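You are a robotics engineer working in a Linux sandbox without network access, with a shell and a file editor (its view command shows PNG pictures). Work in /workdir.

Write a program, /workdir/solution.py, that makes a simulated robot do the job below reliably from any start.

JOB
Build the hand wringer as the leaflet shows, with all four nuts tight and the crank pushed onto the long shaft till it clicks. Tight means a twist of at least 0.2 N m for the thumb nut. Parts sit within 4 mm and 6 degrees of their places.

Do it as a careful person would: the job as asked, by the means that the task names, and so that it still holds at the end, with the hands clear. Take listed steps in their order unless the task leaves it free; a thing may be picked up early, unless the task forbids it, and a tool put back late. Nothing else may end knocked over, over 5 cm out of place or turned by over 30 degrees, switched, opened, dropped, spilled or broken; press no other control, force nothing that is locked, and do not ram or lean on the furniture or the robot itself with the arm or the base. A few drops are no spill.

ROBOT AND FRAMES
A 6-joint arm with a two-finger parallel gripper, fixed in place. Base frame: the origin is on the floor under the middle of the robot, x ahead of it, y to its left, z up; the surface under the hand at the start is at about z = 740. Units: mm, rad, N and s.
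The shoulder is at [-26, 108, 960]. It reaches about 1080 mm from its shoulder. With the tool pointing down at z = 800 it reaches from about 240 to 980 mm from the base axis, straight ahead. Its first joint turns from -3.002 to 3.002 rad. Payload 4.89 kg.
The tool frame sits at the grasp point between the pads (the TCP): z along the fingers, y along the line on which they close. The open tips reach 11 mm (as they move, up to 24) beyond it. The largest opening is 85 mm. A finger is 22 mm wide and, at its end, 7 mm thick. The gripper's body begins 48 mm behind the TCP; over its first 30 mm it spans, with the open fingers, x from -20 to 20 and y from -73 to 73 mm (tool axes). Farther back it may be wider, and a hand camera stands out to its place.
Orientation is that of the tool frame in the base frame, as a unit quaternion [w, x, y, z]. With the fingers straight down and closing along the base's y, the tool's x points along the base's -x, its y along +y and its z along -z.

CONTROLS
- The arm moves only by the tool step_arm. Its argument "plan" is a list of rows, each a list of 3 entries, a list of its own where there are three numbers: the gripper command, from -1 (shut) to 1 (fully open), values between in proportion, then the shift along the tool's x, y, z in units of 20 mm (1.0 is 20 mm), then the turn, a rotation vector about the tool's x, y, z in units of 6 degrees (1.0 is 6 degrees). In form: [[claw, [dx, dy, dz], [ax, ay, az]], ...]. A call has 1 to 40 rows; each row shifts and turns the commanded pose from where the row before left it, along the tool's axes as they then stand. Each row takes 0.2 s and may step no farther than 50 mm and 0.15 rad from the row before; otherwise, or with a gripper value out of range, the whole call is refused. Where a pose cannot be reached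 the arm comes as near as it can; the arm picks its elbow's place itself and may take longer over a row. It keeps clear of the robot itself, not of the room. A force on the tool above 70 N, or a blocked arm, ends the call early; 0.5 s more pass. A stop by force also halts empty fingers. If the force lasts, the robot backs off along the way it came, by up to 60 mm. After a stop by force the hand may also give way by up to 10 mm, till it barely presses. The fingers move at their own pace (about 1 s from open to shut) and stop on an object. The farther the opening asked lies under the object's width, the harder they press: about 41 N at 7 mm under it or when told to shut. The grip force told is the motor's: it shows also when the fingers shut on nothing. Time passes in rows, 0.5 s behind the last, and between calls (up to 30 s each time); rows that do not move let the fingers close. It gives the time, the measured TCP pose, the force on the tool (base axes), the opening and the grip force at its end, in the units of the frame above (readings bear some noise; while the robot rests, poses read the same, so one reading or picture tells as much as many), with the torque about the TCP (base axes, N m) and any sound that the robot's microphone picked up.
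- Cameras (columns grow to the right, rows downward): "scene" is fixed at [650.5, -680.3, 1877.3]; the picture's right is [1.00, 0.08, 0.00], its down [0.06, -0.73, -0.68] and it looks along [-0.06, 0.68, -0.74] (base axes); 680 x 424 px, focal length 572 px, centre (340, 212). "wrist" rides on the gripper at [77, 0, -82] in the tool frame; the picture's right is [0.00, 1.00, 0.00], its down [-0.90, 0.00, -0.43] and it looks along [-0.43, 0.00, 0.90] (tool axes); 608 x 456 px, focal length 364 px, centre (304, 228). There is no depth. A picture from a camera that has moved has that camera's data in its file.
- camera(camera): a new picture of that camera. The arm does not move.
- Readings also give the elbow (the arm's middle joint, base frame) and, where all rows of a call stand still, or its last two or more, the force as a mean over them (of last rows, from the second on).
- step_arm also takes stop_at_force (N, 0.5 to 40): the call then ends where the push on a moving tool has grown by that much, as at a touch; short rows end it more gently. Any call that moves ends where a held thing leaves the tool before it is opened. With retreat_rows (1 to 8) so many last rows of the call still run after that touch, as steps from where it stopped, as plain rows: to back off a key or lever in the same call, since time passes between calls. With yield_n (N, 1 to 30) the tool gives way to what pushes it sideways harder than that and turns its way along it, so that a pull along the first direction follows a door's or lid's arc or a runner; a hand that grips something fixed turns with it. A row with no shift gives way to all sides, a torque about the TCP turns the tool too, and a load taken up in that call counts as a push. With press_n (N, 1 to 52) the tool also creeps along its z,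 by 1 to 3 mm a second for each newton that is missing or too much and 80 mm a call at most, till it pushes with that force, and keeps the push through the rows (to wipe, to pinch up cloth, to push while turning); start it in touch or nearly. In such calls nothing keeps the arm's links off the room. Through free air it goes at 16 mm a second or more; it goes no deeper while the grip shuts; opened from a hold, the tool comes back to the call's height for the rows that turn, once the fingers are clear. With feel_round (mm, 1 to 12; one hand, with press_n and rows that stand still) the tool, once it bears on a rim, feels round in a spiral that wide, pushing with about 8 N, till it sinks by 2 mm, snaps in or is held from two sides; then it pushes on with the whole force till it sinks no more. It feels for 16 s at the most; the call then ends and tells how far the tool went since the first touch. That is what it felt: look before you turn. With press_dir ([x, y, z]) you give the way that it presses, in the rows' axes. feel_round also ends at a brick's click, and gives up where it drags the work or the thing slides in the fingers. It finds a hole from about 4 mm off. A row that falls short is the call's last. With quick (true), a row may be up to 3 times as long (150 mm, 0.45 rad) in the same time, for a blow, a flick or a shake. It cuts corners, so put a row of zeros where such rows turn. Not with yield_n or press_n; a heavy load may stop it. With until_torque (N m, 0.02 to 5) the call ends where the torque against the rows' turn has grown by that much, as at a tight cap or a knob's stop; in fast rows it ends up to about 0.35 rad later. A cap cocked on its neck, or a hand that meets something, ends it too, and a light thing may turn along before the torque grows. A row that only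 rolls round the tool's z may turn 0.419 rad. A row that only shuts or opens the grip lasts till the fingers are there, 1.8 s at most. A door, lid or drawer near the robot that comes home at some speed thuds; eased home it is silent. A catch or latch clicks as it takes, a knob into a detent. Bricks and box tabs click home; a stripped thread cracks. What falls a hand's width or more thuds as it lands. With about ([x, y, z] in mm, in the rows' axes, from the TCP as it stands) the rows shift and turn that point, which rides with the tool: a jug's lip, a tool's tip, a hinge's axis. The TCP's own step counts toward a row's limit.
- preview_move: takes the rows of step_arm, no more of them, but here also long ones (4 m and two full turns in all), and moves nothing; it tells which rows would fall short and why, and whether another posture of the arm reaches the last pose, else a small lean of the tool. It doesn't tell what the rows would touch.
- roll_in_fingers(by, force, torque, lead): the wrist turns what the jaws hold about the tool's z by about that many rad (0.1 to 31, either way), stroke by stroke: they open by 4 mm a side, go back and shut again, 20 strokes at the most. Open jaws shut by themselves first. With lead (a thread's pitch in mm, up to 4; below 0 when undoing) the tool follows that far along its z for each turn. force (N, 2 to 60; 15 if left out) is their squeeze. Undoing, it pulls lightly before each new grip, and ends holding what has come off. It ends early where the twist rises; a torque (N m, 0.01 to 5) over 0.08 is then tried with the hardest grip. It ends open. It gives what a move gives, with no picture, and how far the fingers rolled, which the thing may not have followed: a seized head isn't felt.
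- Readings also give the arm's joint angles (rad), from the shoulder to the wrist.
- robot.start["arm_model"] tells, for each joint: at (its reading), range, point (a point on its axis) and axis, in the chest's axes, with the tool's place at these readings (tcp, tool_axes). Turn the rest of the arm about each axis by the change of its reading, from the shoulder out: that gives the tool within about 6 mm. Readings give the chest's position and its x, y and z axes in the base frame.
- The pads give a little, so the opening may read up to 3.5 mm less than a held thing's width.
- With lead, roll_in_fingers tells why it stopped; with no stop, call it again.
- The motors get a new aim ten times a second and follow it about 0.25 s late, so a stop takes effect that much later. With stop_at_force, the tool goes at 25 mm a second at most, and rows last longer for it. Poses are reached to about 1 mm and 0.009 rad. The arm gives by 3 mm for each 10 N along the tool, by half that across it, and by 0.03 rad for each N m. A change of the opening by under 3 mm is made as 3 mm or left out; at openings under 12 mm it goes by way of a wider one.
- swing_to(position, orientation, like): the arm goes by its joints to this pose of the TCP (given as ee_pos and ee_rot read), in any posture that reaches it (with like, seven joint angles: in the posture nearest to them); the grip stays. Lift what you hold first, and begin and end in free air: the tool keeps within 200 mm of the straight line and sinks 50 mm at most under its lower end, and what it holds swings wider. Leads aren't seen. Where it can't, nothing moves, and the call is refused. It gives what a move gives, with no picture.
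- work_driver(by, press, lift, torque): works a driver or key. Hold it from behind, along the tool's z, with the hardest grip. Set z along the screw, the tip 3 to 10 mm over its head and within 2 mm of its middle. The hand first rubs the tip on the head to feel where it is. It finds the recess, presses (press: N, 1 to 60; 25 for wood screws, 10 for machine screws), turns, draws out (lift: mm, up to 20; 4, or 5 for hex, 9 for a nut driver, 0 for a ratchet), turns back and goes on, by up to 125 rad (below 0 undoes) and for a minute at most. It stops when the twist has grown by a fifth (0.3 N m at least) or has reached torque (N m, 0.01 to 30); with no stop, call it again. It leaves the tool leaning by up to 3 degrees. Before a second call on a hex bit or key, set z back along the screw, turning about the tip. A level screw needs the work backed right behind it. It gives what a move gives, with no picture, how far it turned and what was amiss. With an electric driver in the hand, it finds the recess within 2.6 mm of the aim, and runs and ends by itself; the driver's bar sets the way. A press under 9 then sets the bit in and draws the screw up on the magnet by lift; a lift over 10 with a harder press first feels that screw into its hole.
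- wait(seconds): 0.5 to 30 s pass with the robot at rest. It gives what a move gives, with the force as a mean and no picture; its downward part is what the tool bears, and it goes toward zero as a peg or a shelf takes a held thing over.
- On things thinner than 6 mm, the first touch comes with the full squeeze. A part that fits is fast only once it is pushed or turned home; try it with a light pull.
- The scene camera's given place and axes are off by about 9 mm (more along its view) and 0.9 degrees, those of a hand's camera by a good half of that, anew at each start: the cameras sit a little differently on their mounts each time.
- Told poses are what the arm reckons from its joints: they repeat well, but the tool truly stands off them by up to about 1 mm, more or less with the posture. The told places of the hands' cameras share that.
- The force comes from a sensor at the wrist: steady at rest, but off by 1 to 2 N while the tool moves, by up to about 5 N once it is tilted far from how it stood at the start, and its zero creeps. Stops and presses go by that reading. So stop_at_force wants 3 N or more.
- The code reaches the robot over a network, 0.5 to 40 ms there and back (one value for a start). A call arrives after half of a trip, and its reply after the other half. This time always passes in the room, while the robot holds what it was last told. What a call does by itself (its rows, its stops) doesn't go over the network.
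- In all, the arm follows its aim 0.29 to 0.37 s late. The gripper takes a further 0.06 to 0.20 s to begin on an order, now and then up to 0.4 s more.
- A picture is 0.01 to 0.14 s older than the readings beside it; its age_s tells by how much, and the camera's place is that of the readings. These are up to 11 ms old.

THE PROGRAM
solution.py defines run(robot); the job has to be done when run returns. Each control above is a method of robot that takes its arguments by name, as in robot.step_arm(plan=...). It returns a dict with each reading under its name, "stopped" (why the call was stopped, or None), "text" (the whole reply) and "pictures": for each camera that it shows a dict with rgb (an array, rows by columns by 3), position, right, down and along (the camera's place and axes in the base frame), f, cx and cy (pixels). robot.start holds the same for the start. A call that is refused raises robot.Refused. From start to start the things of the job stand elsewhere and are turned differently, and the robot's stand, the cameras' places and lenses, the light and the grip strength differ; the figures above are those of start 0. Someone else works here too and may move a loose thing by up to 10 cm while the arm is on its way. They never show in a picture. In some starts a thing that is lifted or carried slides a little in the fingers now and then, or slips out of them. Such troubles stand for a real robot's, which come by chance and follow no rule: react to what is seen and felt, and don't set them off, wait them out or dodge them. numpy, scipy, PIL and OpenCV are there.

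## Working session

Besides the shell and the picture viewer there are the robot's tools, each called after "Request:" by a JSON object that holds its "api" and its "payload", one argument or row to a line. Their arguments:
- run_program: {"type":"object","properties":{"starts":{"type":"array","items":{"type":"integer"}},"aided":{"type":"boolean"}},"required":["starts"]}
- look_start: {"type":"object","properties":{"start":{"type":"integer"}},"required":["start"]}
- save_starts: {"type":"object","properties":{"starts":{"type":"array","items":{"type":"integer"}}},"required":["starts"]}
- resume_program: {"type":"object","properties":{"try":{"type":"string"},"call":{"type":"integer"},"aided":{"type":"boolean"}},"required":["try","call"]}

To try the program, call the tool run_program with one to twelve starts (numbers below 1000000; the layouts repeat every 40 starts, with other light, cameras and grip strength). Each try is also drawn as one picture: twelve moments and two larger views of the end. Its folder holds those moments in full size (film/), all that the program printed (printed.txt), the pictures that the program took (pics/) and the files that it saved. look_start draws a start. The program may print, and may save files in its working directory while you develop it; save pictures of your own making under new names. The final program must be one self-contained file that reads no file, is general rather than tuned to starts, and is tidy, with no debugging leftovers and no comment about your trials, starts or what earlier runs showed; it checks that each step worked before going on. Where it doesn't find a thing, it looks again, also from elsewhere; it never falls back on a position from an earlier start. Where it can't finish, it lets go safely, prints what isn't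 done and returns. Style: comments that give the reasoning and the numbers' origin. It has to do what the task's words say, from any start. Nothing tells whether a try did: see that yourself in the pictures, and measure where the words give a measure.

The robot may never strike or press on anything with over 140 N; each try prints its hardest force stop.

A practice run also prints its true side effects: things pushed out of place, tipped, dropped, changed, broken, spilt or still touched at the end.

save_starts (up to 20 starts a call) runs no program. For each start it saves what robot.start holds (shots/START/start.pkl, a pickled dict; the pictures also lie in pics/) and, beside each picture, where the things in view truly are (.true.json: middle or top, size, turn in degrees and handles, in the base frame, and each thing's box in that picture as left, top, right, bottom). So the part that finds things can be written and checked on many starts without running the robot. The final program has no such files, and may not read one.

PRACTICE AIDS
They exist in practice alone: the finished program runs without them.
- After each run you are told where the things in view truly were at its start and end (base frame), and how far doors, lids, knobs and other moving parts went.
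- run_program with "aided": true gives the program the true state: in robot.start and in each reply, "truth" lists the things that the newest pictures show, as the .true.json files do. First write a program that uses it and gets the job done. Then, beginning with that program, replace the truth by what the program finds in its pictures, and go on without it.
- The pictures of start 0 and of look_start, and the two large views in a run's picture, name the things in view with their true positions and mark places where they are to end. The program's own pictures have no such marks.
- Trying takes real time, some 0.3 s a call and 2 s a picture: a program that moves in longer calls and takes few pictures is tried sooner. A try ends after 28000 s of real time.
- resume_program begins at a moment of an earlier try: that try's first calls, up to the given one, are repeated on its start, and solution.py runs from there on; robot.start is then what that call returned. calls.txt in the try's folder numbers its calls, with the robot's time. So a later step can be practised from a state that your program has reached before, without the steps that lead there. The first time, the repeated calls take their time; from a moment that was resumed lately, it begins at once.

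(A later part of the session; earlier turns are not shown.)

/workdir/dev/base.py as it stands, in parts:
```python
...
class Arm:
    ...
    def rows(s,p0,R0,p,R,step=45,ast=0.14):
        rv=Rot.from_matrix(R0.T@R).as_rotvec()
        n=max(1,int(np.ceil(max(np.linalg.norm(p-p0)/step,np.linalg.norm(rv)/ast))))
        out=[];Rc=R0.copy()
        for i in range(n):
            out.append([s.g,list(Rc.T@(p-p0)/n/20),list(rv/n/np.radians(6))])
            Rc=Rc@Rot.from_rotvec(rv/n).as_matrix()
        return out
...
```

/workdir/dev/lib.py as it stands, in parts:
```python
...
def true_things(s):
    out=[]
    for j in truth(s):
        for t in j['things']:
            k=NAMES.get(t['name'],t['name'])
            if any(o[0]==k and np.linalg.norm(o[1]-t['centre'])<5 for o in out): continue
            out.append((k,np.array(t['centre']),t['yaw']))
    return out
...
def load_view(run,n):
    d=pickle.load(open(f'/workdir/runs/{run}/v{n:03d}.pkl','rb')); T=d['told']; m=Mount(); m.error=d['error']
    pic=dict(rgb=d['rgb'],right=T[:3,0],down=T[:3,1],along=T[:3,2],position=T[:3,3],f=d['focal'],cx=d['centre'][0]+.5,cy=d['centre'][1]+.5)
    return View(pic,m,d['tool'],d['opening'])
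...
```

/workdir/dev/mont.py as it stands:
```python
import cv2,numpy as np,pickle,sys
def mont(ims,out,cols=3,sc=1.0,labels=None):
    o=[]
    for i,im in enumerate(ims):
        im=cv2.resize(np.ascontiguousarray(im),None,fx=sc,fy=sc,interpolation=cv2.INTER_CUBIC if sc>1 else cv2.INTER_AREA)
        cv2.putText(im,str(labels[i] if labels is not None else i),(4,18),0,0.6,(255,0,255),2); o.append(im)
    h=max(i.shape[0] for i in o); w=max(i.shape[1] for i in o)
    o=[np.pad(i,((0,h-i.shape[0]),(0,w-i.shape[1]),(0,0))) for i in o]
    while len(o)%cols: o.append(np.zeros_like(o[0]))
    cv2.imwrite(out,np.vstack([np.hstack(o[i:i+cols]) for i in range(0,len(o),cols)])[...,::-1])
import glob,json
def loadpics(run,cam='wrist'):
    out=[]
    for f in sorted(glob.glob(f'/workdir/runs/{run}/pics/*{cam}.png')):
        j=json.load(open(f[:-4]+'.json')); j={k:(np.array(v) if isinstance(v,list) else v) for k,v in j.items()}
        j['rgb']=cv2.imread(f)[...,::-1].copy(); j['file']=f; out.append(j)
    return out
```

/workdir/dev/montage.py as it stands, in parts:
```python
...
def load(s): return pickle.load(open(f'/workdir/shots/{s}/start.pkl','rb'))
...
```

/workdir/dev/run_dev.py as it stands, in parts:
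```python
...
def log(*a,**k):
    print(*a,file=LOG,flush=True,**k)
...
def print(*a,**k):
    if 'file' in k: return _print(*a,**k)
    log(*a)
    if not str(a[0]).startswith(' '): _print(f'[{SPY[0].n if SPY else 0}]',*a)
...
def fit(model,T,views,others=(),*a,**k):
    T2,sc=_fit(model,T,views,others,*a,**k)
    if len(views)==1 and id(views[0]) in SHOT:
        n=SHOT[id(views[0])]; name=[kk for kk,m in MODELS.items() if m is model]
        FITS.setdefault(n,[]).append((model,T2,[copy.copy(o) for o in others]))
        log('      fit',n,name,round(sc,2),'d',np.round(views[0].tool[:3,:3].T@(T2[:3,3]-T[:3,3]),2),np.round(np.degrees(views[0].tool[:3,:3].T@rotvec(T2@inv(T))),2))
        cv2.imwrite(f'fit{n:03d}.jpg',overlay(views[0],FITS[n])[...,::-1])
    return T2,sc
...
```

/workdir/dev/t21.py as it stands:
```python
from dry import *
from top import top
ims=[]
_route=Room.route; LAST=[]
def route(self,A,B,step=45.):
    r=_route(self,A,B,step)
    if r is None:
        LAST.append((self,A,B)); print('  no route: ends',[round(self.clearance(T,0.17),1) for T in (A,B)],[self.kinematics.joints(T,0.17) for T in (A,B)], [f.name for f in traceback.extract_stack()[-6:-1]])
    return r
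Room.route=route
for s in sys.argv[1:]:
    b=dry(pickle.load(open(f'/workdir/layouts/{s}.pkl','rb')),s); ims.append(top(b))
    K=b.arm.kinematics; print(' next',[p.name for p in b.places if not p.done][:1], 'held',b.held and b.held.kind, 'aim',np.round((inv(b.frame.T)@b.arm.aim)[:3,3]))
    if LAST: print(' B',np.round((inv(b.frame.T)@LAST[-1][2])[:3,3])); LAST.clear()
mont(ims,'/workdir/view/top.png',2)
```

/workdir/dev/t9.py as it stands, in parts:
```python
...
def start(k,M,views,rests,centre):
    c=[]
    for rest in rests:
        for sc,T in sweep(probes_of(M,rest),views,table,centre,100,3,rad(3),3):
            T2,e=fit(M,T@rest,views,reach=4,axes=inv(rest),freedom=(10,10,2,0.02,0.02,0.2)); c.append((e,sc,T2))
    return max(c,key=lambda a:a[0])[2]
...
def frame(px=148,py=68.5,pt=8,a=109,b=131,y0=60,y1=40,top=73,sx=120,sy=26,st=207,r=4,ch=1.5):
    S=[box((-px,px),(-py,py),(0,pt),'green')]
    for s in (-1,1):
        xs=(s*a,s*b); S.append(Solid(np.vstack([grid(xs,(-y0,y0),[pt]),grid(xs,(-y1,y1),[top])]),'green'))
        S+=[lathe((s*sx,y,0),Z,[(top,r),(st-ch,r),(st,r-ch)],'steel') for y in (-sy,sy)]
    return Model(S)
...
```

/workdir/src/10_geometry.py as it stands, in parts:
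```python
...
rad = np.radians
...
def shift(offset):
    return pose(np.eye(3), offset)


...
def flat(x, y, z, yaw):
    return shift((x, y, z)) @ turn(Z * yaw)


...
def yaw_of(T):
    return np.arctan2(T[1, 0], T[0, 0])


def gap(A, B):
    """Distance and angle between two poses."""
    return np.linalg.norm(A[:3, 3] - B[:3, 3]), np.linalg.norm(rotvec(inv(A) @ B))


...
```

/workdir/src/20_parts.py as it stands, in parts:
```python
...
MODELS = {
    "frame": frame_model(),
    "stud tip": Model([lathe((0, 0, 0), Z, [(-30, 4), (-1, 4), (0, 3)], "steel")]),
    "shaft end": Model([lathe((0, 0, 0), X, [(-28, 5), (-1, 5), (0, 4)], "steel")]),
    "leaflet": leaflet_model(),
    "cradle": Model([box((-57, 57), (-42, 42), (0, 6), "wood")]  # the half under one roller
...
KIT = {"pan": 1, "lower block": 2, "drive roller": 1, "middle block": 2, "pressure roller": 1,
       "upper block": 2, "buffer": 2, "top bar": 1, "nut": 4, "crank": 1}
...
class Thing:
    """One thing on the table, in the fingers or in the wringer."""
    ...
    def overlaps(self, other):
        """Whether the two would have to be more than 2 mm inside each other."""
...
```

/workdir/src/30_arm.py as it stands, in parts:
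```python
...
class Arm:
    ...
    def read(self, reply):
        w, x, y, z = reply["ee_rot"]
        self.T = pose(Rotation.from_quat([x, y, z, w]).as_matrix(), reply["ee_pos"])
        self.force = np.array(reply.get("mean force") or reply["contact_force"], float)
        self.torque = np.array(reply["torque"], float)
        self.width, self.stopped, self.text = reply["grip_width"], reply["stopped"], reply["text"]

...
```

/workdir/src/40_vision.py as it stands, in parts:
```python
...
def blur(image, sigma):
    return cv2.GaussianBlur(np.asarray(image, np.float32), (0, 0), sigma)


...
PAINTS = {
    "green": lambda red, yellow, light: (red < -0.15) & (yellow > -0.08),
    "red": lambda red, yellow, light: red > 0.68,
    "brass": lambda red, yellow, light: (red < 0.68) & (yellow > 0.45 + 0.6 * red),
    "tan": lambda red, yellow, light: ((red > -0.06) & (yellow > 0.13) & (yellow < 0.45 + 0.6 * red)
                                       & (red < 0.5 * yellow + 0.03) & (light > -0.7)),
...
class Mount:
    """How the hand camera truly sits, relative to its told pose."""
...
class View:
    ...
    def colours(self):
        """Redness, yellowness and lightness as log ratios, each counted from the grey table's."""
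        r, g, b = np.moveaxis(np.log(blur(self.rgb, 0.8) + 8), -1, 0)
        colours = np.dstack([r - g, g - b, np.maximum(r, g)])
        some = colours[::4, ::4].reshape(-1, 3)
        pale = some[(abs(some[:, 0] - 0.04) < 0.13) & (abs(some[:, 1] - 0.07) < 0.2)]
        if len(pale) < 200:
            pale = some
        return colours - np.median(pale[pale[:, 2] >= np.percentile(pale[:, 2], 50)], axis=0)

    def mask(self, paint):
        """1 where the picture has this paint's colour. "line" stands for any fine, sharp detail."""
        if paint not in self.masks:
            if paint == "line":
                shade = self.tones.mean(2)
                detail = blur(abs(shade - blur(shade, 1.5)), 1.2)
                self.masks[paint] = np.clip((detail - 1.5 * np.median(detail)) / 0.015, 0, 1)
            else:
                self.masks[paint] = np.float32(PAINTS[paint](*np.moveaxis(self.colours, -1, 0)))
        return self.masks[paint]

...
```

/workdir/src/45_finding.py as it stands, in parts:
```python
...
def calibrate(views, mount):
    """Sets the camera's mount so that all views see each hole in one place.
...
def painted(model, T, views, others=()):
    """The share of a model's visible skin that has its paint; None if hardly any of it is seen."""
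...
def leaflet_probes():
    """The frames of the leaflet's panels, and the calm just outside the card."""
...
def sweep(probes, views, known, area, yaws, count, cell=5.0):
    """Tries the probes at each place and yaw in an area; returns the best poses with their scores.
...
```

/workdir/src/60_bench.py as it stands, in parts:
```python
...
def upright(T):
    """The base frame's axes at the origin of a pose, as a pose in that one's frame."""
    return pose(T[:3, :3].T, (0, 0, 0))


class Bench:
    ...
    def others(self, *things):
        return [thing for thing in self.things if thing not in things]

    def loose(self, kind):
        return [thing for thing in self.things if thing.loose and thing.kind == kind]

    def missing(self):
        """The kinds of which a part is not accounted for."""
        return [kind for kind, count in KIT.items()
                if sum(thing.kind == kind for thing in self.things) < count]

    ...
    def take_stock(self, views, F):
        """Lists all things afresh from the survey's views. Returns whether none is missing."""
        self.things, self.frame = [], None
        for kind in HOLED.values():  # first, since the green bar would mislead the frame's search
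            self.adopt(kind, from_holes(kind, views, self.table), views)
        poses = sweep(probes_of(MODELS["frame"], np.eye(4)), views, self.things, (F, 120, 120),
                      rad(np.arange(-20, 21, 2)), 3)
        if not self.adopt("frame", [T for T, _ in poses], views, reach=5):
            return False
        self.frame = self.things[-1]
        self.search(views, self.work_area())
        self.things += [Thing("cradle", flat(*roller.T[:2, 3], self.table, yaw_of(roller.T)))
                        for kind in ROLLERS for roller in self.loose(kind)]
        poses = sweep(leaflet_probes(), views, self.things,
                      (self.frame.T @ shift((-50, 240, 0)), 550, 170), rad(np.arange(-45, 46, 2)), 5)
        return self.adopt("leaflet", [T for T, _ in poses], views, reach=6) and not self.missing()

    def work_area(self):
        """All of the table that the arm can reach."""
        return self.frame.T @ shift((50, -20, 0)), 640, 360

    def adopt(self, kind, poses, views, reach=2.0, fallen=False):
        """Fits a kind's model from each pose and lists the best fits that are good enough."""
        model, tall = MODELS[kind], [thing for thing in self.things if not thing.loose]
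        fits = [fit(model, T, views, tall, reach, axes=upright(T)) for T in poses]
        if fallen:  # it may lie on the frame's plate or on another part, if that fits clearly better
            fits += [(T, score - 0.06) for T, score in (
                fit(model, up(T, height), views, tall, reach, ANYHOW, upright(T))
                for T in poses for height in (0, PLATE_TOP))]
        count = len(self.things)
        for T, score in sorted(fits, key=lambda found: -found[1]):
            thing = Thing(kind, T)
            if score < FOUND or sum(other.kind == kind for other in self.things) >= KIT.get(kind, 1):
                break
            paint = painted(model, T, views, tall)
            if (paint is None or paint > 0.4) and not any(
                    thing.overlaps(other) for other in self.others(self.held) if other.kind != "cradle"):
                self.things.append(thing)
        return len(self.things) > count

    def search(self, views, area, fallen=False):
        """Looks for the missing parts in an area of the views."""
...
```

View /workdir/view/a.png

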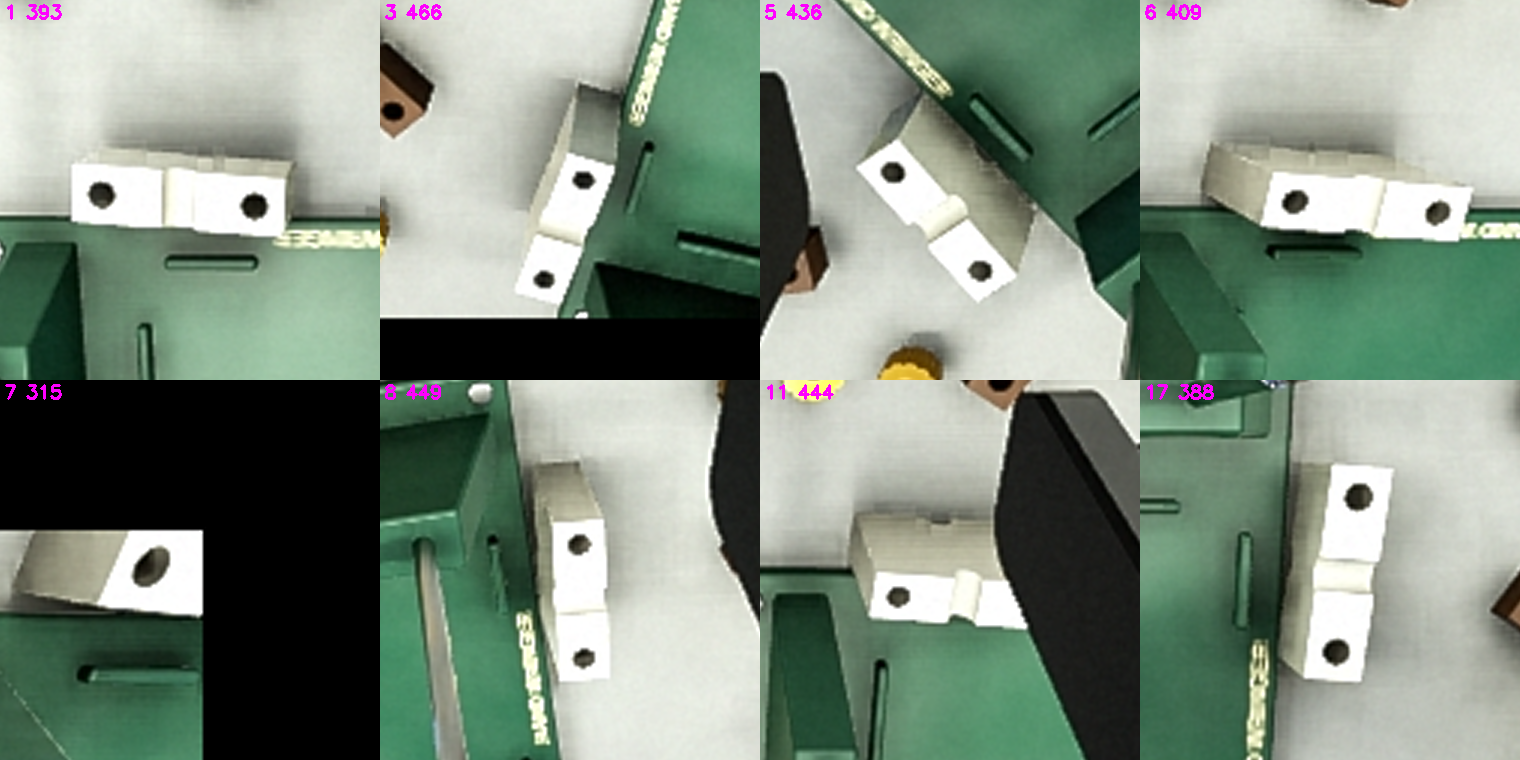

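```bash
cd /workdir && export OMP_NUM_THREADS=1 OPENBLAS_NUM_THREADS=1 && cat > dev/t36.py <<'E'
from lib import *
import os
def level(rgb):
    r,g,b=np.moveaxis(np.log(blur(rgb,0.8)+8),-1,0); c=np.dstack([r-g,g-b,np.maximum(r,g)])[::4,::4].reshape(-1,3)
    pale=c[(abs(c[:,0]-0.04)<0.13)&(abs(c[:,1]-0.07)<0.2)]
    m=np.median(pale[pale[:,2]>=np.percentile(pale[:,2],50)],axis=0); return np.exp(m[2])-8,m[0],m[1]
out=[]
for s in sorted(map(int,os.listdir('/workdir/shots'))):
    st=pickle.load(open(f'/workdir/shots/{s}/start.pkl','rb')); out.append((*level(st['pictures']['wrist']['rgb']),s,level(st['pictures']['scene']['rgb'])[0]))
for p in glob.glob('/workdir/runs/023*'):
    out.append((*level(pickle.load(open(p+'/v001.pkl','rb'))['rgb']),int(p[-2:]),0))
out.sort(); print(' '.join(f'{o[3]}:{o[0]:.0f}' for o in out)); a=np.array(out); print(a[:,1].min(),a[:,1].max(),a[:,2].min(),a[:,2].max(), np.sort(a[:,4])[12:].round())
E
python dev/t36.py; cat dev/surv.py
```

```text
37:136 13:145 18:148 39:152 0:155 29:157 58:157 12:161 30:169 77:171 32:171 33:172 19:173 34:173 31:173 7:175 27:176 3:176 11:177 45:178 70:178 4:179 16:180 1:180 35:182 56:183 23:187 15:187 62:189 2:189 22:189 5:189 53:189 57:190 24:190 36:191 8:191 6:192 17:195 20:195 21:195 14:199 9:201 10:201 26:203 28:203 69:205 25:208 76:211 66:218 38:234 61:240
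-0.029328346252441406 0.12077760696411133 0.01331949234008789 0.20618343353271484 [130. 148. 154. 162. 168. 170. 174. 174. 176. 177. 178. 179. 179. 180. 180. 182. 183. 184. 184. 186. 186. 187. 187. 187. 188. 188. 192. 192. 194. 194. 194. 195. 196.
 202. 204. 205. 207. 213. 214. 250.]
def run(robot):
    b=Builder(Spy(robot)); b.survey(); save_state(b,'state0.pkl'); _print('missing',b.missing(),'pics',SPY[0].pics)
```

```bash
cd /workdir && export OMP_NUM_THREADS=1 OPENBLAS_NUM_THREADS=1 && python - <<'E'
s=open('src/40_vision.py').read()
s=s.replace('''        return colours - np.median(pale[pale[:, 2] >= np.percentile(pale[:, 2], 50)], axis=0)
''','''        table = np.median(pale[pale[:, 2] >= np.percentile(pale[:, 2], 50)], axis=0)
        table[2] = min(table[2], np.log(263) - 0.14)  # in glaring light, white is clipped at 255
        return colours - table
''')
open('src/40_vision.py','w').write(s)
E
cat > dev/gain.py <<'E'
"""Offline survey on recorded views, with changed exposure. usage: gain.py level run..."""
from lib import *
import lib,resource
def level(rgb):
    r,g,b=np.moveaxis(np.log(blur(rgb,0.8)+8),-1,0); c=np.dstack([r-g,g-b,np.maximum(r,g)])[::4,::4].reshape(-1,3)
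    pale=c[(abs(c[:,0]-0.04)<0.13)&(abs(c[:,1]-0.07)<0.2)]
    return np.exp(np.median(pale[pale[:,2]>=np.percentile(pale[:,2],50),2]))-8
def test(run,want):
    s=int(run.split('start')[1]); d=pickle.load(open(f'/workdir/runs/{run}/state0.pkl','rb'))
    F=[T for k,T,l in d['things'] if k=='frame'][0]; raw=[load_view(run,n) for n in range(1,9)]
    g=want/level(raw[0].rgb) if want else 1; b=Bench.__new__(Bench); b.mount=Mount(); b.held=None
    for v in raw: v.rgb=np.uint8(np.clip(v.rgb*g,0,255)); v.mount=b.mount
    t=time.process_time(); b.table,mis=calibrate(raw,b.mount)
    ok=b.take_stock(raw,flat(*(F[:2,3]+(12,-9)),b.table,yaw_of(F)+0.03)); notes=[]
    tr=true_things(s%40)
    for th in b.things:
        if th.kind in KIT:
            e=min([np.linalg.norm((th.middle-c)[:2]) for k,c,y in tr if k==th.kind] or [-1])
            if e>(25 if th.kind=='crank' else 16 if th.kind=='drive roller' else 3): notes.append((th.kind,round(e)))
            o=[x for x in b.things if not x.loose]; sc=fit(th.model,th.T,raw,o,1.0,axes=upright(th.T))[1]; p=painted(th.model,th.T,raw,o)
            if sc<0.62 or (p is not None and p<0.55): notes.append((th.kind,round(sc,2),p and round(float(p),2)))
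    print(run,want,'misfit',round(mis,2),'ok' if ok else ('MISSING',b.missing(),[k for k in ('frame','leaflet') if not any(t.kind==k for t in b.things)]),notes,'cpu',round(time.process_time()-t),'MB',resource.getrusage(0).ru_maxrss//1024,flush=True)
for run in sys.argv[2:]: test(run,float(sys.argv[1]))
E
R="023_start61 023_start45 023_start56 023_start58 023_start66 023_start69 023_start76 023_start77"; (python dev/gain.py 245 $R > /tmp/g1 2>&1 &) ; python dev/gain.py 0 023_start61;  python dev/gain.py 115 $R; sleep 5; cat /tmp/g1
```

```text
023_start61 0.0 misfit 0.34 ok [] cpu 9 MB 285
023_start61 115.0 misfit 0.34 ('MISSING', ['middle block'], []) [] cpu 9 MB 286
023_start45 115.0 misfit 0.23 ok [] cpu 7 MB 300
023_start56 115.0 misfit 0.39 ok [('pan', np.float64(0.57), None)] cpu 6 MB 300
023_start58 115.0 misfit 0.33 ok [('buffer', 3)] cpu 6 MB 300
023_start66 115.0 misfit 0.3 ok [('pan', 3), ('pan', np.float64(0.62), None)] cpu 6 MB 300
023_start69 115.0 misfit 0.33 ok [] cpu 6 MB 300
023_start76 115.0 misfit 0.27 ok [] cpu 6 MB 300
023_start77 115.0 misfit 0.19 ok [] cpu 6 MB 300
023_start61 245.0 misfit 0.31 ok [] cpu 9 MB 287
023_start45 245.0 misfit 0.23 ok [('drive roller', np.float64(0.8), 0.41)] cpu 6 MB 294
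023_start56 245.0 misfit 0.42 ok [('pan', np.float64(0.59), None)] cpu 6 MB 294
023_start58 245.0 misfit 0.33 ok [('buffer', 3)] cpu 7 MB 294
023_start66 245.0 misfit 0.23 ok [('pan', 3)] cpu 6 MB 294
023_start69 245.0 misfit 0.31 ok [] cpu 6 MB 294
023_start76 245.0 misfit 0.26 ok [('drive roller', np.float64(0.78), 0.47)] cpu 6 MB 294
023_start77 245.0 misfit 0.19 ('MISSING', ['drive roller'], []) [('nut', np.float64(0.78), 0.46)] cpu 6 MB 294
```

```bash
cd /workdir && export OMP_NUM_THREADS=1 OPENBLAS_NUM_THREADS=1 && python - <<'E'
s=open('src/40_vision.py').read()
s=s.replace('''                self.masks[paint] = np.float32(PAINTS[paint](*np.moveaxis(self.colours, -1, 0)))
''','''                # Where red and green are both clipped, any pale paint may be meant.
                glare = (self.rgb[..., :2].min(2) > 250) & (paint in ("white", "cream"))
                self.masks[paint] = np.float32(PAINTS[paint](*np.moveaxis(self.colours, -1, 0)) | glare)
''')
open('src/40_vision.py','w').write(s)
E
R="023_start61 023_start45 023_start56 023_start58 023_start66 023_start69 023_start76 023_start77 023_start53 023_start57 023_start62 023_start70"; (python dev/gain.py 243 $R > /tmp/g1 2>&1 &) ; python dev/gain.py 252 $R; sleep 8; cat /tmp/g1
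```

```text
023_start61 252.0 misfit 0.53 ok [] cpu 9 MB 287
023_start45 252.0 misfit 0.5 ok [] cpu 7 MB 300
023_start56 252.0 misfit 0.42 ok [('pan', np.float64(0.57), None)] cpu 7 MB 300
023_start58 252.0 misfit 0.33 ('MISSING', [], ['leaflet']) [('buffer', 3), ('nut', 287)] cpu 8 MB 300
023_start66 252.0 misfit 0.23 ok [('pan', 3)] cpu 7 MB 300
023_start69 252.0 misfit 0.38 ok [] cpu 7 MB 300
023_start76 252.0 misfit 0.27 ok [] cpu 7 MB 300
023_start77 252.0 misfit 0.3 ok [('lower block', np.float64(0.82), 0.55), ('nut', np.float64(0.78), 0.46)] cpu 7 MB 300
023_start53 252.0 misfit 0.19 ok [] cpu 7 MB 300
023_start57 252.0 misfit 0.34 ok [] cpu 8 MB 300
023_start62 252.0 misfit 0.26 ('MISSING', ['nut'], []) [('pan', 3), ('pan', np.float64(0.58), None)] cpu 8 MB 300
023_start70 252.0 misfit 0.27 ok [] cpu 8 MB 300
023_start61 243.0 misfit 0.43 ok [] cpu 9 MB 285
023_start45 243.0 misfit 0.46 ok [] cpu 7 MB 299
023_start56 243.0 misfit 0.42 ok [('pan', np.float64(0.58), None)] cpu 7 MB 299
023_start58 243.0 misfit 0.33 ('MISSING', [], ['leaflet']) [('buffer', 3), ('nut', 283), ('nut', np.float64(0.62), 0.6)] cpu 8 MB 299
023_start66 243.0 misfit 0.23 ok [('pan', 3)] cpu 7 MB 299
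023_start69 243.0 misfit 0.31 ok [] cpu 7 MB 299
023_start76 243.0 misfit 0.27 ok [] cpu 7 MB 299
023_start77 243.0 misfit 0.19 ok [('nut', np.float64(0.78), 0.45)] cpu 7 MB 299
023_start53 243.0 misfit 0.19 ok [] cpu 7 MB 299
023_start57 243.0 misfit 0.34 ok [] cpu 8 MB 299
023_start62 243.0 misfit 0.26 ok [('pan', 3), ('pan', np.float64(0.57), None)] cpu 8 MB 299
023_start70 243.0 misfit 0.27 ok [] cpu 8 MB 300
```

```bash
cd /workdir && export OMP_NUM_THREADS=1 OPENBLAS_NUM_THREADS=1 && cat > dev/t37.py <<'E'
import sys; runs=sys.argv[2:]; lv=sys.argv[1]; sys.argv=sys.argv[:2]
exec(open('/workdir/dev/gain.py').read())
_f=lib.fit
def f(model,T,views,others=(),*a,**k):
    r=_f(model,T,views,others,*a,**k)
    if model is MODELS['leaflet']: print('   leaflet',round(r[1],2),r[0][:2,3],round(np.degrees(yaw_of(r[0]))))
    if model is MODELS['nut'] and a[0]==2.0: print('   nut',round(r[1],2),r[0][:2,3],painted(model,r[0],views,others))
    return r
lib.fit=f
for r in runs: test(r,float(lv))
E
python dev/t37.py 243 023_start58; python dev/t37.py 0 023_start58 | grep leaf;  for r in 45 56 66 69 76 77 61 62; do python dev/t37.py 0 023_start$r | grep leaf | sort -k2 -n -r | head -1; done
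```

```text
   nut 0.85 [723.74 144.94] 0.8170267
   nut 0.84 [901.11 511.36] 0.83189964
   nut 0.84 [921.15  63.64] 0.8546056
   leaflet 0.75 [703.81 813.11] -49
   leaflet 0.61 [734.33 777.26] -50
   leaflet 0.55 [760.16 747.01] -50
   leaflet 0.63 [684.88 835.2 ] -50
   leaflet 0.63 [637.6  890.51] -49
023_start58 243.0 misfit 0.33 ('MISSING', [], ['leaflet']) [('buffer', 3), ('nut', 283), ('nut', np.float64(0.62), 0.6)] cpu 10 MB 287
   leaflet 0.76 [703.86 813.15] -49
   leaflet 0.61 [735.09 776.46] -50
   leaflet 0.55 [760.23 747.02] -50
   leaflet 0.63 [685.04 835.15] -50
   leaflet 0.62 [637.63 890.54] -49
   leaflet 0.72 [ 716.57 -197.57] -93
   leaflet 0.66 [673.98 789.09] -57
   leaflet 0.64 [659.96 800.38] -55
   leaflet 0.76 [748.35 814.02] -40
   leaflet 0.76 [660.2  871.23] -47
   leaflet 0.75 [731.27 820.63] -43
   leaflet 0.68 [674.19 750.16] -48
   leaflet 0.65 [689.87 728.93] -57
```

```bash
cd /workdir && export OMP_NUM_THREADS=1 OPENBLAS_NUM_THREADS=1 && python - <<'E'
s=open('src/60_bench.py').read()
old=s[s.index("        self.search(views, self.work_area())\n        self.things += [Thing(\"cradle\""):s.index("    def work_area")]
new='''        poses = sweep(leaflet_probes(), views, self.things,
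                      (self.frame.T @ shift((-50, 240, 0)), 550, 170), rad(np.arange(-45, 46, 2)), 5)
        if not self.adopt("leaflet", [T for T, _ in poses], views, reach=6):
            return False
        self.search(views, self.work_area())  # only now, since the leaflet has pictures of the parts
        self.things += [Thing("cradle", flat(*roller.T[:2, 3], self.table, yaw_of(roller.T)))
                        for kind in ROLLERS for roller in self.loose(kind)]
        return not self.missing()

'''
s=s.replace(old,new); open('src/60_bench.py','w').write(s)
s=open('dev/gain.py').read()
s=s.replace("    print(run,want,","    lf=[t.T for t in b.things if t.kind=='leaflet']; l0=[T for k,T,l in d['things'] if k=='leaflet'][0]\n    if lf and gap(lf[0],l0)[0]>5: notes.append(('leaflet',round(gap(lf[0],l0)[0])))\n    print(run,want,")
open('dev/gain.py','w').write(s)
E
R="023_start61 023_start45 023_start56 023_start58 023_start66 023_start69 023_start76 023_start77 023_start53 023_start57 023_start62 023_start70"; (python dev/gain.py 243 $R > /tmp/g1 2>&1 &) ; python dev/gain.py 0 $R 022_start1 022_start2 022_start3 022_start7 2>&1; cat /tmp/g1; cat dev/t2[0-9].py | grep -l take_stock; grep -l take_stock dev/*.py
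```

```text
023_start61 0.0 misfit 0.34 ok [('leaflet', 8)] cpu 10 MB 292
023_start45 0.0 misfit 0.23 ('MISSING', ['pressure roller'], []) [] cpu 7 MB 294
023_start56 0.0 misfit 0.42 ok [('pan', np.float64(0.58), None)] cpu 7 MB 302
023_start58 0.0 misfit 0.33 ok [('buffer', 3)] cpu 7 MB 302
023_start66 0.0 misfit 0.25 ok [('pan', 3)] cpu 7 MB 302
023_start69 0.0 misfit 0.33 ok [] cpu 7 MB 302
023_start76 0.0 misfit 0.27 ok [] cpu 7 MB 302
023_start77 0.0 misfit 0.19 ok [] cpu 7 MB 302
023_start53 0.0 misfit 0.23 ok [] cpu 8 MB 302
023_start57 0.0 misfit 0.34 ok [] cpu 7 MB 302
023_start62 0.0 misfit 0.25 ok [('pan', np.float64(0.57), None)] cpu 8 MB 302
023_start70 0.0 misfit 0.28 ok [('top bar', np.float64(0.79), 0.54)] cpu 8 MB 302
022_start1 0.0 misfit 0.31 ok [] cpu 7 MB 302
022_start2 0.0 misfit 0.23 ok [] cpu 7 MB 302
022_start3 0.0 misfit 0.26 ok [] cpu 8 MB 302
022_start7 0.0 misfit 0.39 ok [('pan', 4)] cpu 7 MB 302
023_start61 243.0 misfit 0.43 ok [('leaflet', 8)] cpu 10 MB 296
023_start45 243.0 misfit 0.46 ('MISSING', ['pressure roller'], []) [] cpu 7 MB 301
023_start56 243.0 misfit 0.42 ok [('pan', np.float64(0.58), None)] cpu 7 MB 301
023_start58 243.0 misfit 0.33 ('MISSING', ['crank'], []) [('buffer', 3), ('nut', 140), ('nut', np.float64(0.61), 0.61)] cpu 8 MB 301
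023_start66 243.0 misfit 0.23 ok [('pan', 3)] cpu 7 MB 301
023_start69 243.0 misfit 0.31 ok [] cpu 7 MB 301
023_start76 243.0 misfit 0.27 ok [] cpu 7 MB 301
023_start77 243.0 misfit 0.19 ok [('nut', np.float64(0.78), 0.45)] cpu 8 MB 301
023_start53 243.0 misfit 0.19 ok [] cpu 8 MB 301
023_start57 243.0 misfit 0.34 ok [] cpu 8 MB 301
023_start62 243.0 misfit 0.26 ok [('pan', 3), ('pan', np.float64(0.57), None)] cpu 8 MB 301
023_start70 243.0 misfit 0.27 ok [] cpu 8 MB 301
(standard input)
dev/gain.py
dev/mkstates.py
dev/t11.py
dev/t20.py
```

```bash
cd /workdir && export OMP_NUM_THREADS=1 OPENBLAS_NUM_THREADS=1 && python - <<'E'
s=open('src/60_bench.py').read()
old=s[s.index("        poses = sweep(leaflet_probes()"):s.index("    def work_area")]
new='''        self.search(views, self.work_area())
        self.things += [Thing("cradle", flat(*roller.T[:2, 3], self.table, yaw_of(roller.T)))
                        for kind in ROLLERS for roller in self.loose(kind)]
        poses = sweep(leaflet_probes(), views, self.things,
                      (self.frame.T @ shift((-50, 240, 0)), 550, 170), rad(np.arange(-45, 46, 2)), 5)
        return self.adopt("leaflet", [T for T, _ in poses], views, reach=6) and not self.missing()

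'''
s=s.replace(old,new)
s=s.replace('''            if (paint is None or paint > 0.4) and not any(
                    thing.overlaps(other) for other in self.others(self.held) if other.kind != "cradle"):
                self.things.append(thing)
''','''            crowded = thing.loose and any(thing.overlaps(other) for other in self.others(self.held)
                                          if other.kind != "cradle")
            if (paint is None or paint > 0.4) and not crowded:
                self.things.append(thing)
''')
open('src/60_bench.py','w').write(s)
E
python dev/t37.py 0 023_start45 | grep -v nut;  python dev/t21.py 2>&1 | tail -3; cat dev/top.py | head -30
```

```text
   leaflet 0.72 [ 716.57 -197.57] -93
   leaflet 0.5 [ 714.21 -239.71] -93
   leaflet 0.5 [ 710.38 -311.93] -93
   leaflet 0.63 [721.88 -95.81] -93
   leaflet 0.54 [ 718.06 -166.75] -93
023_start45 0.0 misfit 0.23 ok [] cpu 10 MB 287
  File "/workdir/dev/mont.py", line 7, in mont
    h=max(i.shape[0] for i in o); w=max(i.shape[1] for i in o)
ValueError: max() iterable argument is empty
from lib import *
def top(b,extra=(),sc=0.7):
    im=np.full((int(800*sc),int(1400*sc),3),255,np.uint8); Fi=inv(b.frame.T)
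    f=lambda P:np.int32((carry(Fi,P)[...,:2]*(1,-1)+(700,420))*sc)
    for r in (400,600,800,900,1000): cv2.circle(im,tuple(f(b.arm.kinematics.base)),int(r*sc),(200,200,200)); 
    cv2.circle(im,tuple(f(b.arm.kinematics.base)),8,(0,0,0),-1)
    for p in f(b.off_table.data): cv2.circle(im,tuple(p),1,(0,200,200))
    for t in list(b.things)+list(extra):
        for s in t.model.solids: cv2.polylines(im,[cv2.convexHull(f(carry(t.T,s.points)))],True,(255,0,0) if t in extra else (0,0,255) if t.loose else (0,120,0))
        cv2.putText(im,t.kind[:5],tuple(f(t.middle)),0,0.35,(0,0,0))
    return im
```

```bash
cd /workdir && for r in 023_start77 023_start70 023_start57 023_start62 023_start76; do echo "#### $r"; grep -E -B4 -A0 "Trying again, since the part has left" runs/$r/log.txt | grep "^#" | sed -e "s/{'stop_at_force': \([0-9]*\)}/s\1/" -e 's/stopped in row/STOP/' -e 's/F \[[^]]*\] M \[[^]]*\]//' -e 's/err.*//' | cut -c1-200; done; cat runs/023_start77/printed.txt | cut -c1-200
```

```text
#### 023_start77
#52 t142 step 5  [523.3 455.7 798.8]  w 36.1 0.0  
#53 t145 step 10 s8 [523.2 455.9 768.3]  w 36.1 0.1  
#54 t147 step 1  [523.2 456.  768.4]  w 20.1 32.7  
#55 t148 step 3  [523.2 456.  768.4]  w 20.1 32.2  
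#56 t150 step 8  [523.1 456.  804.5]  w 10.6 0.1 STOP 7: the held thing left the tool; the commanded pose is now the measured one Trying again, since the part has left the fingers.
#337 t1028 step 10 s8 [784.2 158.7 767.3]  w 41.4 0.1  
#338 t1030 step 1  [784.2 158.7 767.5]  w 25.5 31.1  
#339 t1032 step 3  [784.2 158.7 767.5]  w 25.5 31.3  
#340 t1034 step 8  [783.9 159.  802.7]  w 25.5 31.6  
#341 t1038 step 29  [ 805.6  333.5 1030.7]  w 16.3 0.0 heard: thud, thud | STOP 19: the held thing left the tool; the commanded pose is now the measured one Trying again, since the part has left the f
#368 t1106 step 10 s8 [634.  373.2 768.6]  w 41.0 0.0  
#369 t1109 step 1  [634.  373.3 768.7]  w 23.9 38.8  
#370 t1111 step 3  [634.  373.3 768.7]  w 23.9 38.2  
#371 t1113 step 7  [633.9 373.3 802.7]  w 23.9 37.7  
#372 t1116 step 23  [634.5 373.2 992.2]  w 13.7 0.1 heard: thud | STOP 10: the held thing left the tool; the commanded pose is now the measured one Trying again, since the part has left the fingers.
#383 t1145 step 10 s8 [632.4 372.4 768.3]  w 41.4 0.0  
#384 t1147 step 1  [632.3 372.5 767.4]  w 23.9 38.3  
#385 t1148 step 3  [632.3 372.5 767.4]  w 23.9 38.3  
#386 t1151 step 8  [632.6 372.7 802.6]  w 23.9 37.9  
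#387 t1153 step 23  [632.5 372.9 900.4]  w 16.3 0.0 STOP 5: the held thing left the tool; the commanded pose is now the measured one Trying again, since the part has left the fingers.
#412 t1218 step 10 s8 [591.7 378.1 768. ]  w 42.2 0.0  
#413 t1220 step 1  [591.7 378.1 768.1]  w 23.9 38.2  
#414 t1221 step 3  [591.7 378.1 768.1]  w 23.9 38.2  
#415 t1224 step 7  [591.5 377.2 803.2]  w 23.9 37.8  
#416 t1226 step 24  [604.9 378.9 993. ]  w 16.3 0.0 heard: thud, thud | STOP 11: the held thing left the tool; the commanded pose is now the measured one Trying again, since the part has left the fing
#### 023_start70
#312 t955 step 10 s8 [876.5 112.6 767.7]  w 40.5 0.1  
#313 t957 step 1  [876.6 112.6 767.8]  w 25.2 29.2  
#314 t959 step 3  [876.6 112.6 767.8]  w 25.2 29.3  
#315 t961 step 7  [876.2 113.  802.3]  w 25.2 28.5  
#316 t964 step 39  [ 868.9  127.8 1028.4]  w 16.0 0.0 heard: thud | STOP 13: the held thing left the tool; the commanded pose is now the measured one Trying again, since the part has left the fingers.
#### 023_start57
#178 t524 step 1  [629.2 347.2 769. ]  w 19.9 30.4  
#179 t526 step 3  [629.2 347.2 769. ]  w 19.9 30.0  
#180 t528 step 7  [628.7 347.1 804.2]  w 19.9 29.5  
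#181 t531 step 40  [628.6 320.6 850.6]  w 11.1 0.1 STOP 10: the held thing left the tool; the commanded pose is now the measured one Trying again, since the part has left the fingers.
#289 t894 step 5  [401.5 668.1 795.3]  w 47.2 0.1  
#290 t896 step 10 s8 [401.3 668.4 766.2]  w 47.2 0.2  
#291 t898 step 1  [401.3 668.4 766.2]  w 31.9 36.9  
#292 t899 step 3  [401.3 668.4 766.1]  w 31.9 37.4  
#293 t901 step 7  [402.1 667.4 801.1]  w 21.2 0.0 STOP 6: the held thing left the tool; the commanded pose is now the measured one Trying again, since the part has left the fingers.
#### 023_start62
#137 t410 step 1  [705.7 522.3 786.3]  w 20.0 30.3  
#138 t411 step 3  [705.7 522.3 786.3]  w 20.0 30.5  
#139 t414 step 7  [705.8 522.5 821. ]  w 20.0 30.3  
#140 t423 step 40  [ 651.2  478.5 1028.1]  w 20.0 30.3  #141 t428 step 32  [ 230.2  690.  1003.7] F [-0.7 -0.2 -0.5] M [ 0.04 -0.11  0.02] w 11.2 0.1 heard: thud | STOP 22: the held thing left the too
#### 023_start76
#83 t240 step 10 s8 [860.6  54.4 772.6]  w 22.8 0.1  
#84 t242 step 1  [860.6  54.4 772.7]  w 2.8 27.3  
#85 t243 step 3  [860.6  54.4 772.7]  w 2.8 27.2  
#86 t246 step 7  [860.6  54.3 808.1]  w 2.8 27.3  
#87 t248 step 40  [861.1  54.3 954.2]  w 0.0 25.4 STOP 7: the held thing left the tool; the commanded pose is now the measured one Trying again, since the part has left the fingers.
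[23] set down pan [-550. -175.]
[56] Trying again, since the part has left the fingers.
[63] looked for ['lower block'] pics 15 17 found [('lower block', [-152.0, -192.0, 0.0], 0)] missing []
[341] Trying again, since the part has left the fingers.
[364] looked for ['nut'] pics 56 66 found [('nut', [387.0, 96.0, 16.0], 180)] missing []
[372] Trying again, since the part has left the fingers.
[379] looked for ['nut'] pics 68 70 found [('nut', [-17.0, -174.0, 0.0], 0)] missing []
[387] Trying again, since the part has left the fingers.
[394] looked for ['nut'] pics 72 74 found [('nut', [-61.0, -222.0, 13.0], 90)] missing []
[401] set down nut [ -50. -200.]
[416] Trying again, since the part has left the fingers.
[457] looked for ['nut'] pics 78 97 found [('nut', [318.0, -24.0, 0.0], 0)] missing ['nut']
[504] Trying again, since no hold on the nut is in reach.
[504] Trying again, since no hold on the nut is in reach.
[504] Trying again, since no hold on the nut is in reach.
[504] Trying again, since no hold on the nut is in reach.
[504] Trying again, since no hold on the nut is in reach.
[504] Stopping, since no hold on the nut is in reach.
[505] Not done: the back right nut is not in its place; the front left nut is not in its place; the crank is not in its place; the nuts are not tight.
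calls 505 pics 100 cpu 264
```

View /workdir/runs/023_start77/film/11_2021s.png

```text
The path /workdir/runs/023_start77/film/11_2021s.png does not exist. Please provide a valid path.
```

```bash
cd /workdir && ls runs/023_start77/film
```

```text
00_0s.png
01_57s.png
02_97s.png
03_150s.png
04_222s.png
05_337s.png
06_452s.png
07_652s.png
08_899s.png
09_1168s.png
10_1324s.png
11_1532s.png
```

```bash
cd /workdir && for d in runs/022_* runs/023_*; do echo $d lifts $(grep -c "TAKE" $d/log.txt) slips $(grep -c "left the tool" $d/log.txt) ; done; python - <<'E'
import cv2,numpy as np
a=[cv2.imread(f'/workdir/runs/023_start77/film/{n}.png') for n in ('08_899s','09_1168s','10_1324s','11_1532s')]
cv2.imwrite('/workdir/view/a.png',np.vstack([np.hstack(a[:2]),np.hstack(a[2:])]))
E
```

```text
runs/022_start1 lifts 19 slips 0
runs/022_start2 lifts 19 slips 2
runs/022_start3 lifts 2 slips 0
runs/022_start7 lifts 19 slips 0
runs/023_start45 lifts 2 slips 0
runs/023_start53 lifts 3 slips 0
runs/023_start56 lifts 17 slips 0
runs/023_start57 lifts 22 slips 2
runs/023_start58 lifts 6 slips 0
runs/023_start61 lifts 6 slips 0
runs/023_start62 lifts 21 slips 1
runs/023_start66 lifts 3 slips 1
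runs/023_start69 lifts 8 slips 0
runs/023_start70 lifts 22 slips 1
runs/023_start76 lifts 6 slips 1
runs/023_start77 lifts 21 slips 5
```

View /workdir/view/a.png

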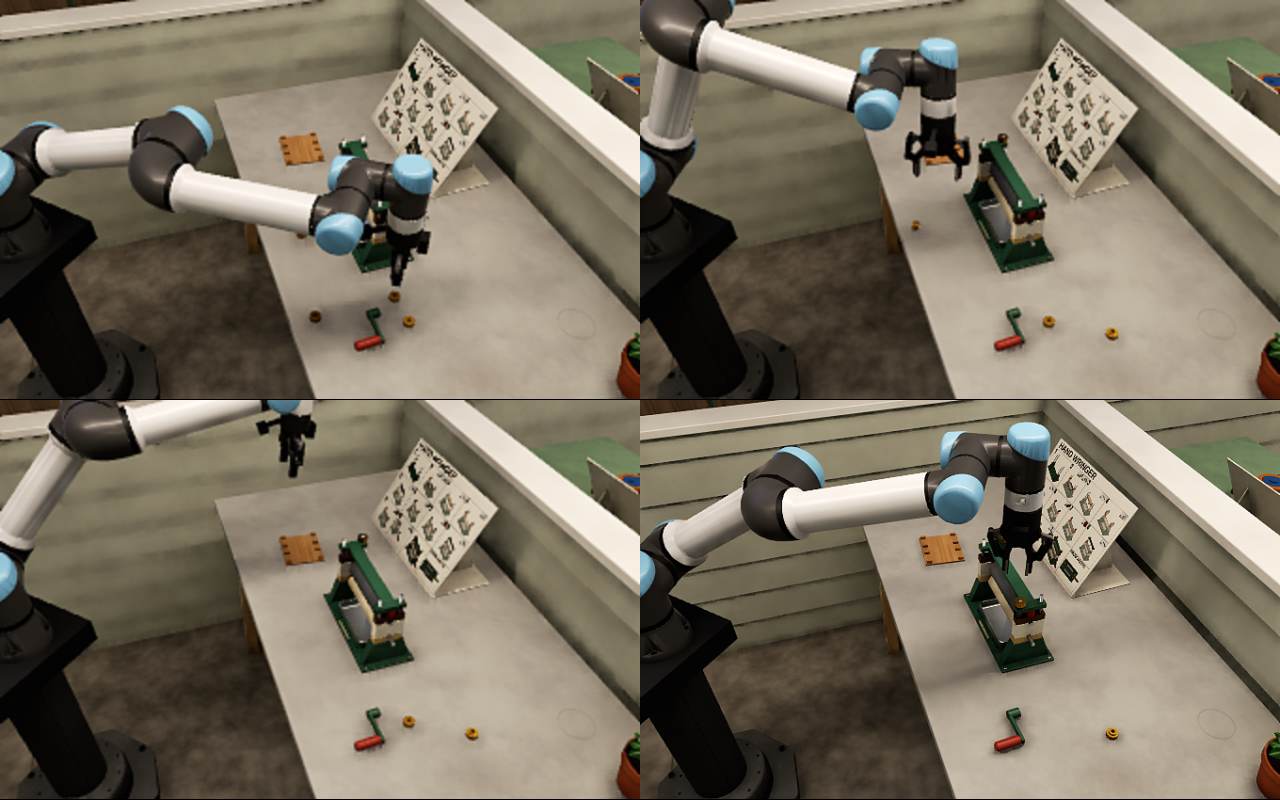

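```bash
cd /workdir && cat > dev/t38.py <<'E'
import re,sys,numpy as np
for run in sys.argv[1:]:
    L=open(f'/workdir/runs/{run}/log.txt').read(); L=L[L.index('STATE state_tighten'):].split('\n'); rows=[]
    P=lambda l:(float(re.search(r'M \[([^]]*)\]',l)[1].split()[2]),*map(float,re.search(r' w ([\d.]+) ([\d.]+)',l).groups()))
    for i,l in enumerate(L):
        if 'until_torque' in l and L[i-1].startswith('#') and 'step 1 ' in L[i-1] and 'until' not in L[i-1] and P(L[i-1])[2]>5:
            m=re.search(r'stopped in row (\d+)',l); n=int(re.search(r'step (\d+)',l)[1])
            rows.append((P(L[i-2])[0],*P(L[i-1]),int(m[1]) if m else -n,P(l)[0]))
    a=np.array(rows); print(run,len(a),'grip',np.median(a[:,3]))
    b=a[14:] if len(a)>60 else a
    if len(a)>60:
        for lo,hi in ((-1,-0.15),(-0.15,-0.05),(-0.05,0.05),(0.05,0.1),(0.1,0.15),(0.15,1)):
            k=(b[:,1]>=lo)&(b[:,1]<hi); print('  base',lo,hi,'n',k.sum(),'stopped',(b[k,4]>0).sum(),'rows',np.bincount(b[k&(b[:,4]>0),4].astype(int)),'w',b[k,2].mean().round(1) if k.any() else '', 'max end',b[k,5].max() if k.any() else '')
    else: print(' '.join(f'({r[1]:.2f} w{r[2]} r{r[4]})' for r in rows))
E
python dev/t38.py 023_start70 023_start57 022_start1 022_start2 022_start7
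```

```text
023_start70 389 grip 29.8
  base -1 -0.15 n 27 stopped 19 rows [ 0  0  0  0  0  4 15] w 25.0 max end 0.45
  base -0.15 -0.05 n 256 stopped 154 rows [  0   0   0   0  12  17 121   1   0   0   1   1   0   0   0   0   1] w 25.0 max end 0.48
  base -0.05 0.05 n 90 stopped 34 rows [ 0  0  0  0  8  0 22  0  0  0  1  0  1  0  1  0  0  0  0  0  0  0  0  0
  0  0  0  0  0  1] w 24.7 max end 0.48
  base 0.05 0.1 n 2 stopped 1 rows [0 0 0 0 0 0 0 0 0 0 0 0 0 0 1] w 25.0 max end 0.26
  base 0.1 0.15 n 0 stopped 0 rows [] w  max end 
  base 0.15 1 n 0 stopped 0 rows [] w  max end 
023_start57 152 grip 36.8
  base -1 -0.15 n 1 stopped 1 rows [0 0 0 0 0 1] w 25.2 max end -0.32
  base -0.15 -0.05 n 58 stopped 39 rows [ 0  0  0  0  8  5 22  1  0  1  0  0  0  0  0  0  0  0  1  0  0  0  0  0
  0  0  0  0  0  1] w 25.0 max end 0.52
  base -0.05 0.05 n 75 stopped 50 rows [ 0  0  0  0 11  3 35  1] w 24.9 max end 0.57
  base 0.05 0.1 n 4 stopped 1 rows [0 0 0 0 1] w 24.5 max end 0.55
  base 0.1 0.15 n 0 stopped 0 rows [] w  max end 
  base 0.15 1 n 0 stopped 0 rows [] w  max end 
022_start1 37 grip 32.7
(0.00 w25.2 r-32) (0.00 w24.1 r-32) (-0.01 w25.2 r-32) (0.01 w24.1 r-32) (-0.01 w26.1 r-32) (-0.01 w26.1 r-32) (-0.01 w26.1 r-32) (0.02 w26.1 r-32) (0.01 w24.1 r-32) (0.01 w24.1 r-32) (0.03 w24.1 r32) (0.02 w26.1 r28) (0.00 w26.1 r-32) (0.01 w26.1 r-32) (0.02 w24.1 r-32) (0.03 w24.1 r-32) (0.03 w24.4 r-32) (0.03 w24.1 r3) (0.02 w25.5 r14) (0.01 w26.1 r-32) (0.00 w26.1 r-32) (0.04 w24.4 r11) (-0.02 w24.1 r3) (0.12 w25.2 r16) (0.01 w25.5 r19) (0.04 w26.1 r16) (0.12 w24.1 r3) (0.04 w24.9 r18) (-0.05 w24.9 r6) (0.11 w24.4 r3) (0.10 w24.1 r3) (0.09 w24.4 r19) (-0.01 w25.5 r8) (0.07 w24.1 r3) (-0.05 w24.1 r3) (0.01 w24.4 r2) (-0.05 w26.1 r9)
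022_start2 36 grip 38.7
(-0.02 w25.6 r-32) (-0.02 w25.6 r-32) (-0.02 w25.9 r-32) (-0.03 w25.9 r-32) (-0.02 w25.9 r-32) (-0.02 w25.9 r-32) (-0.01 w25.6 r-32) (-0.02 w25.2 r-32) (-0.02 w25.6 r-32) (-0.03 w25.6 r-32) (-0.02 w25.9 r-32) (-0.07 w25.9 r-32) (-0.03 w25.9 r-32) (-0.03 w25.9 r-32) (-0.01 w25.2 r-32) (-0.02 w25.2 r-32) (-0.01 w25.6 r11) (-0.05 w24.8 r11) (-0.03 w25.9 r26) (0.02 w25.2 r6) (-0.05 w25.9 r9) (-0.03 w25.9 r22) (0.06 w25.9 r11) (-0.11 w24.8 r6) (-0.10 w25.9 r10) (-0.05 w25.2 r7) (-0.06 w25.9 r12) (-0.09 w25.6 r7) (-0.10 w25.9 r10) (-0.09 w25.6 r7) (-0.06 w25.6 r13) (-0.08 w25.6 r8) (0.05 w25.9 r11) (-0.04 w25.6 r7) (-0.04 w25.6 r3) (-0.07 w25.6 r8)
022_start7 213 grip 33.8
  base -1 -0.15 n 0 stopped 0 rows [] w  max end 
  base -0.15 -0.05 n 5 stopped 5 rows [0 0 0 0 2 1 2] w 24.8 max end -0.07
  base -0.05 0.05 n 61 stopped 61 rows [ 0  0  0 13  6 12 15  5  0  0  0  1  2  3  2  0  2] w 24.9 max end 0.04
  base 0.05 0.1 n 66 stopped 66 rows [ 0  0  0 12  2  0  3  5  0  0  0  1  8  6 11  6 11  0  0  0  0  0  0  0
  0  0  0  0  1] w 25.2 max end 0.05
  base 0.1 0.15 n 52 stopped 52 rows [ 0  0  0 17  1  0  0  1  0  0  0  0  2  5  1  7 17  1] w 25.3 max end 0.14
  base 0.15 1 n 15 stopped 13 rows [0 0 0 9 0 0 0 0 0 0 0 0 0 0 0 1 2 0 1] w 24.9 max end 0.49
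```

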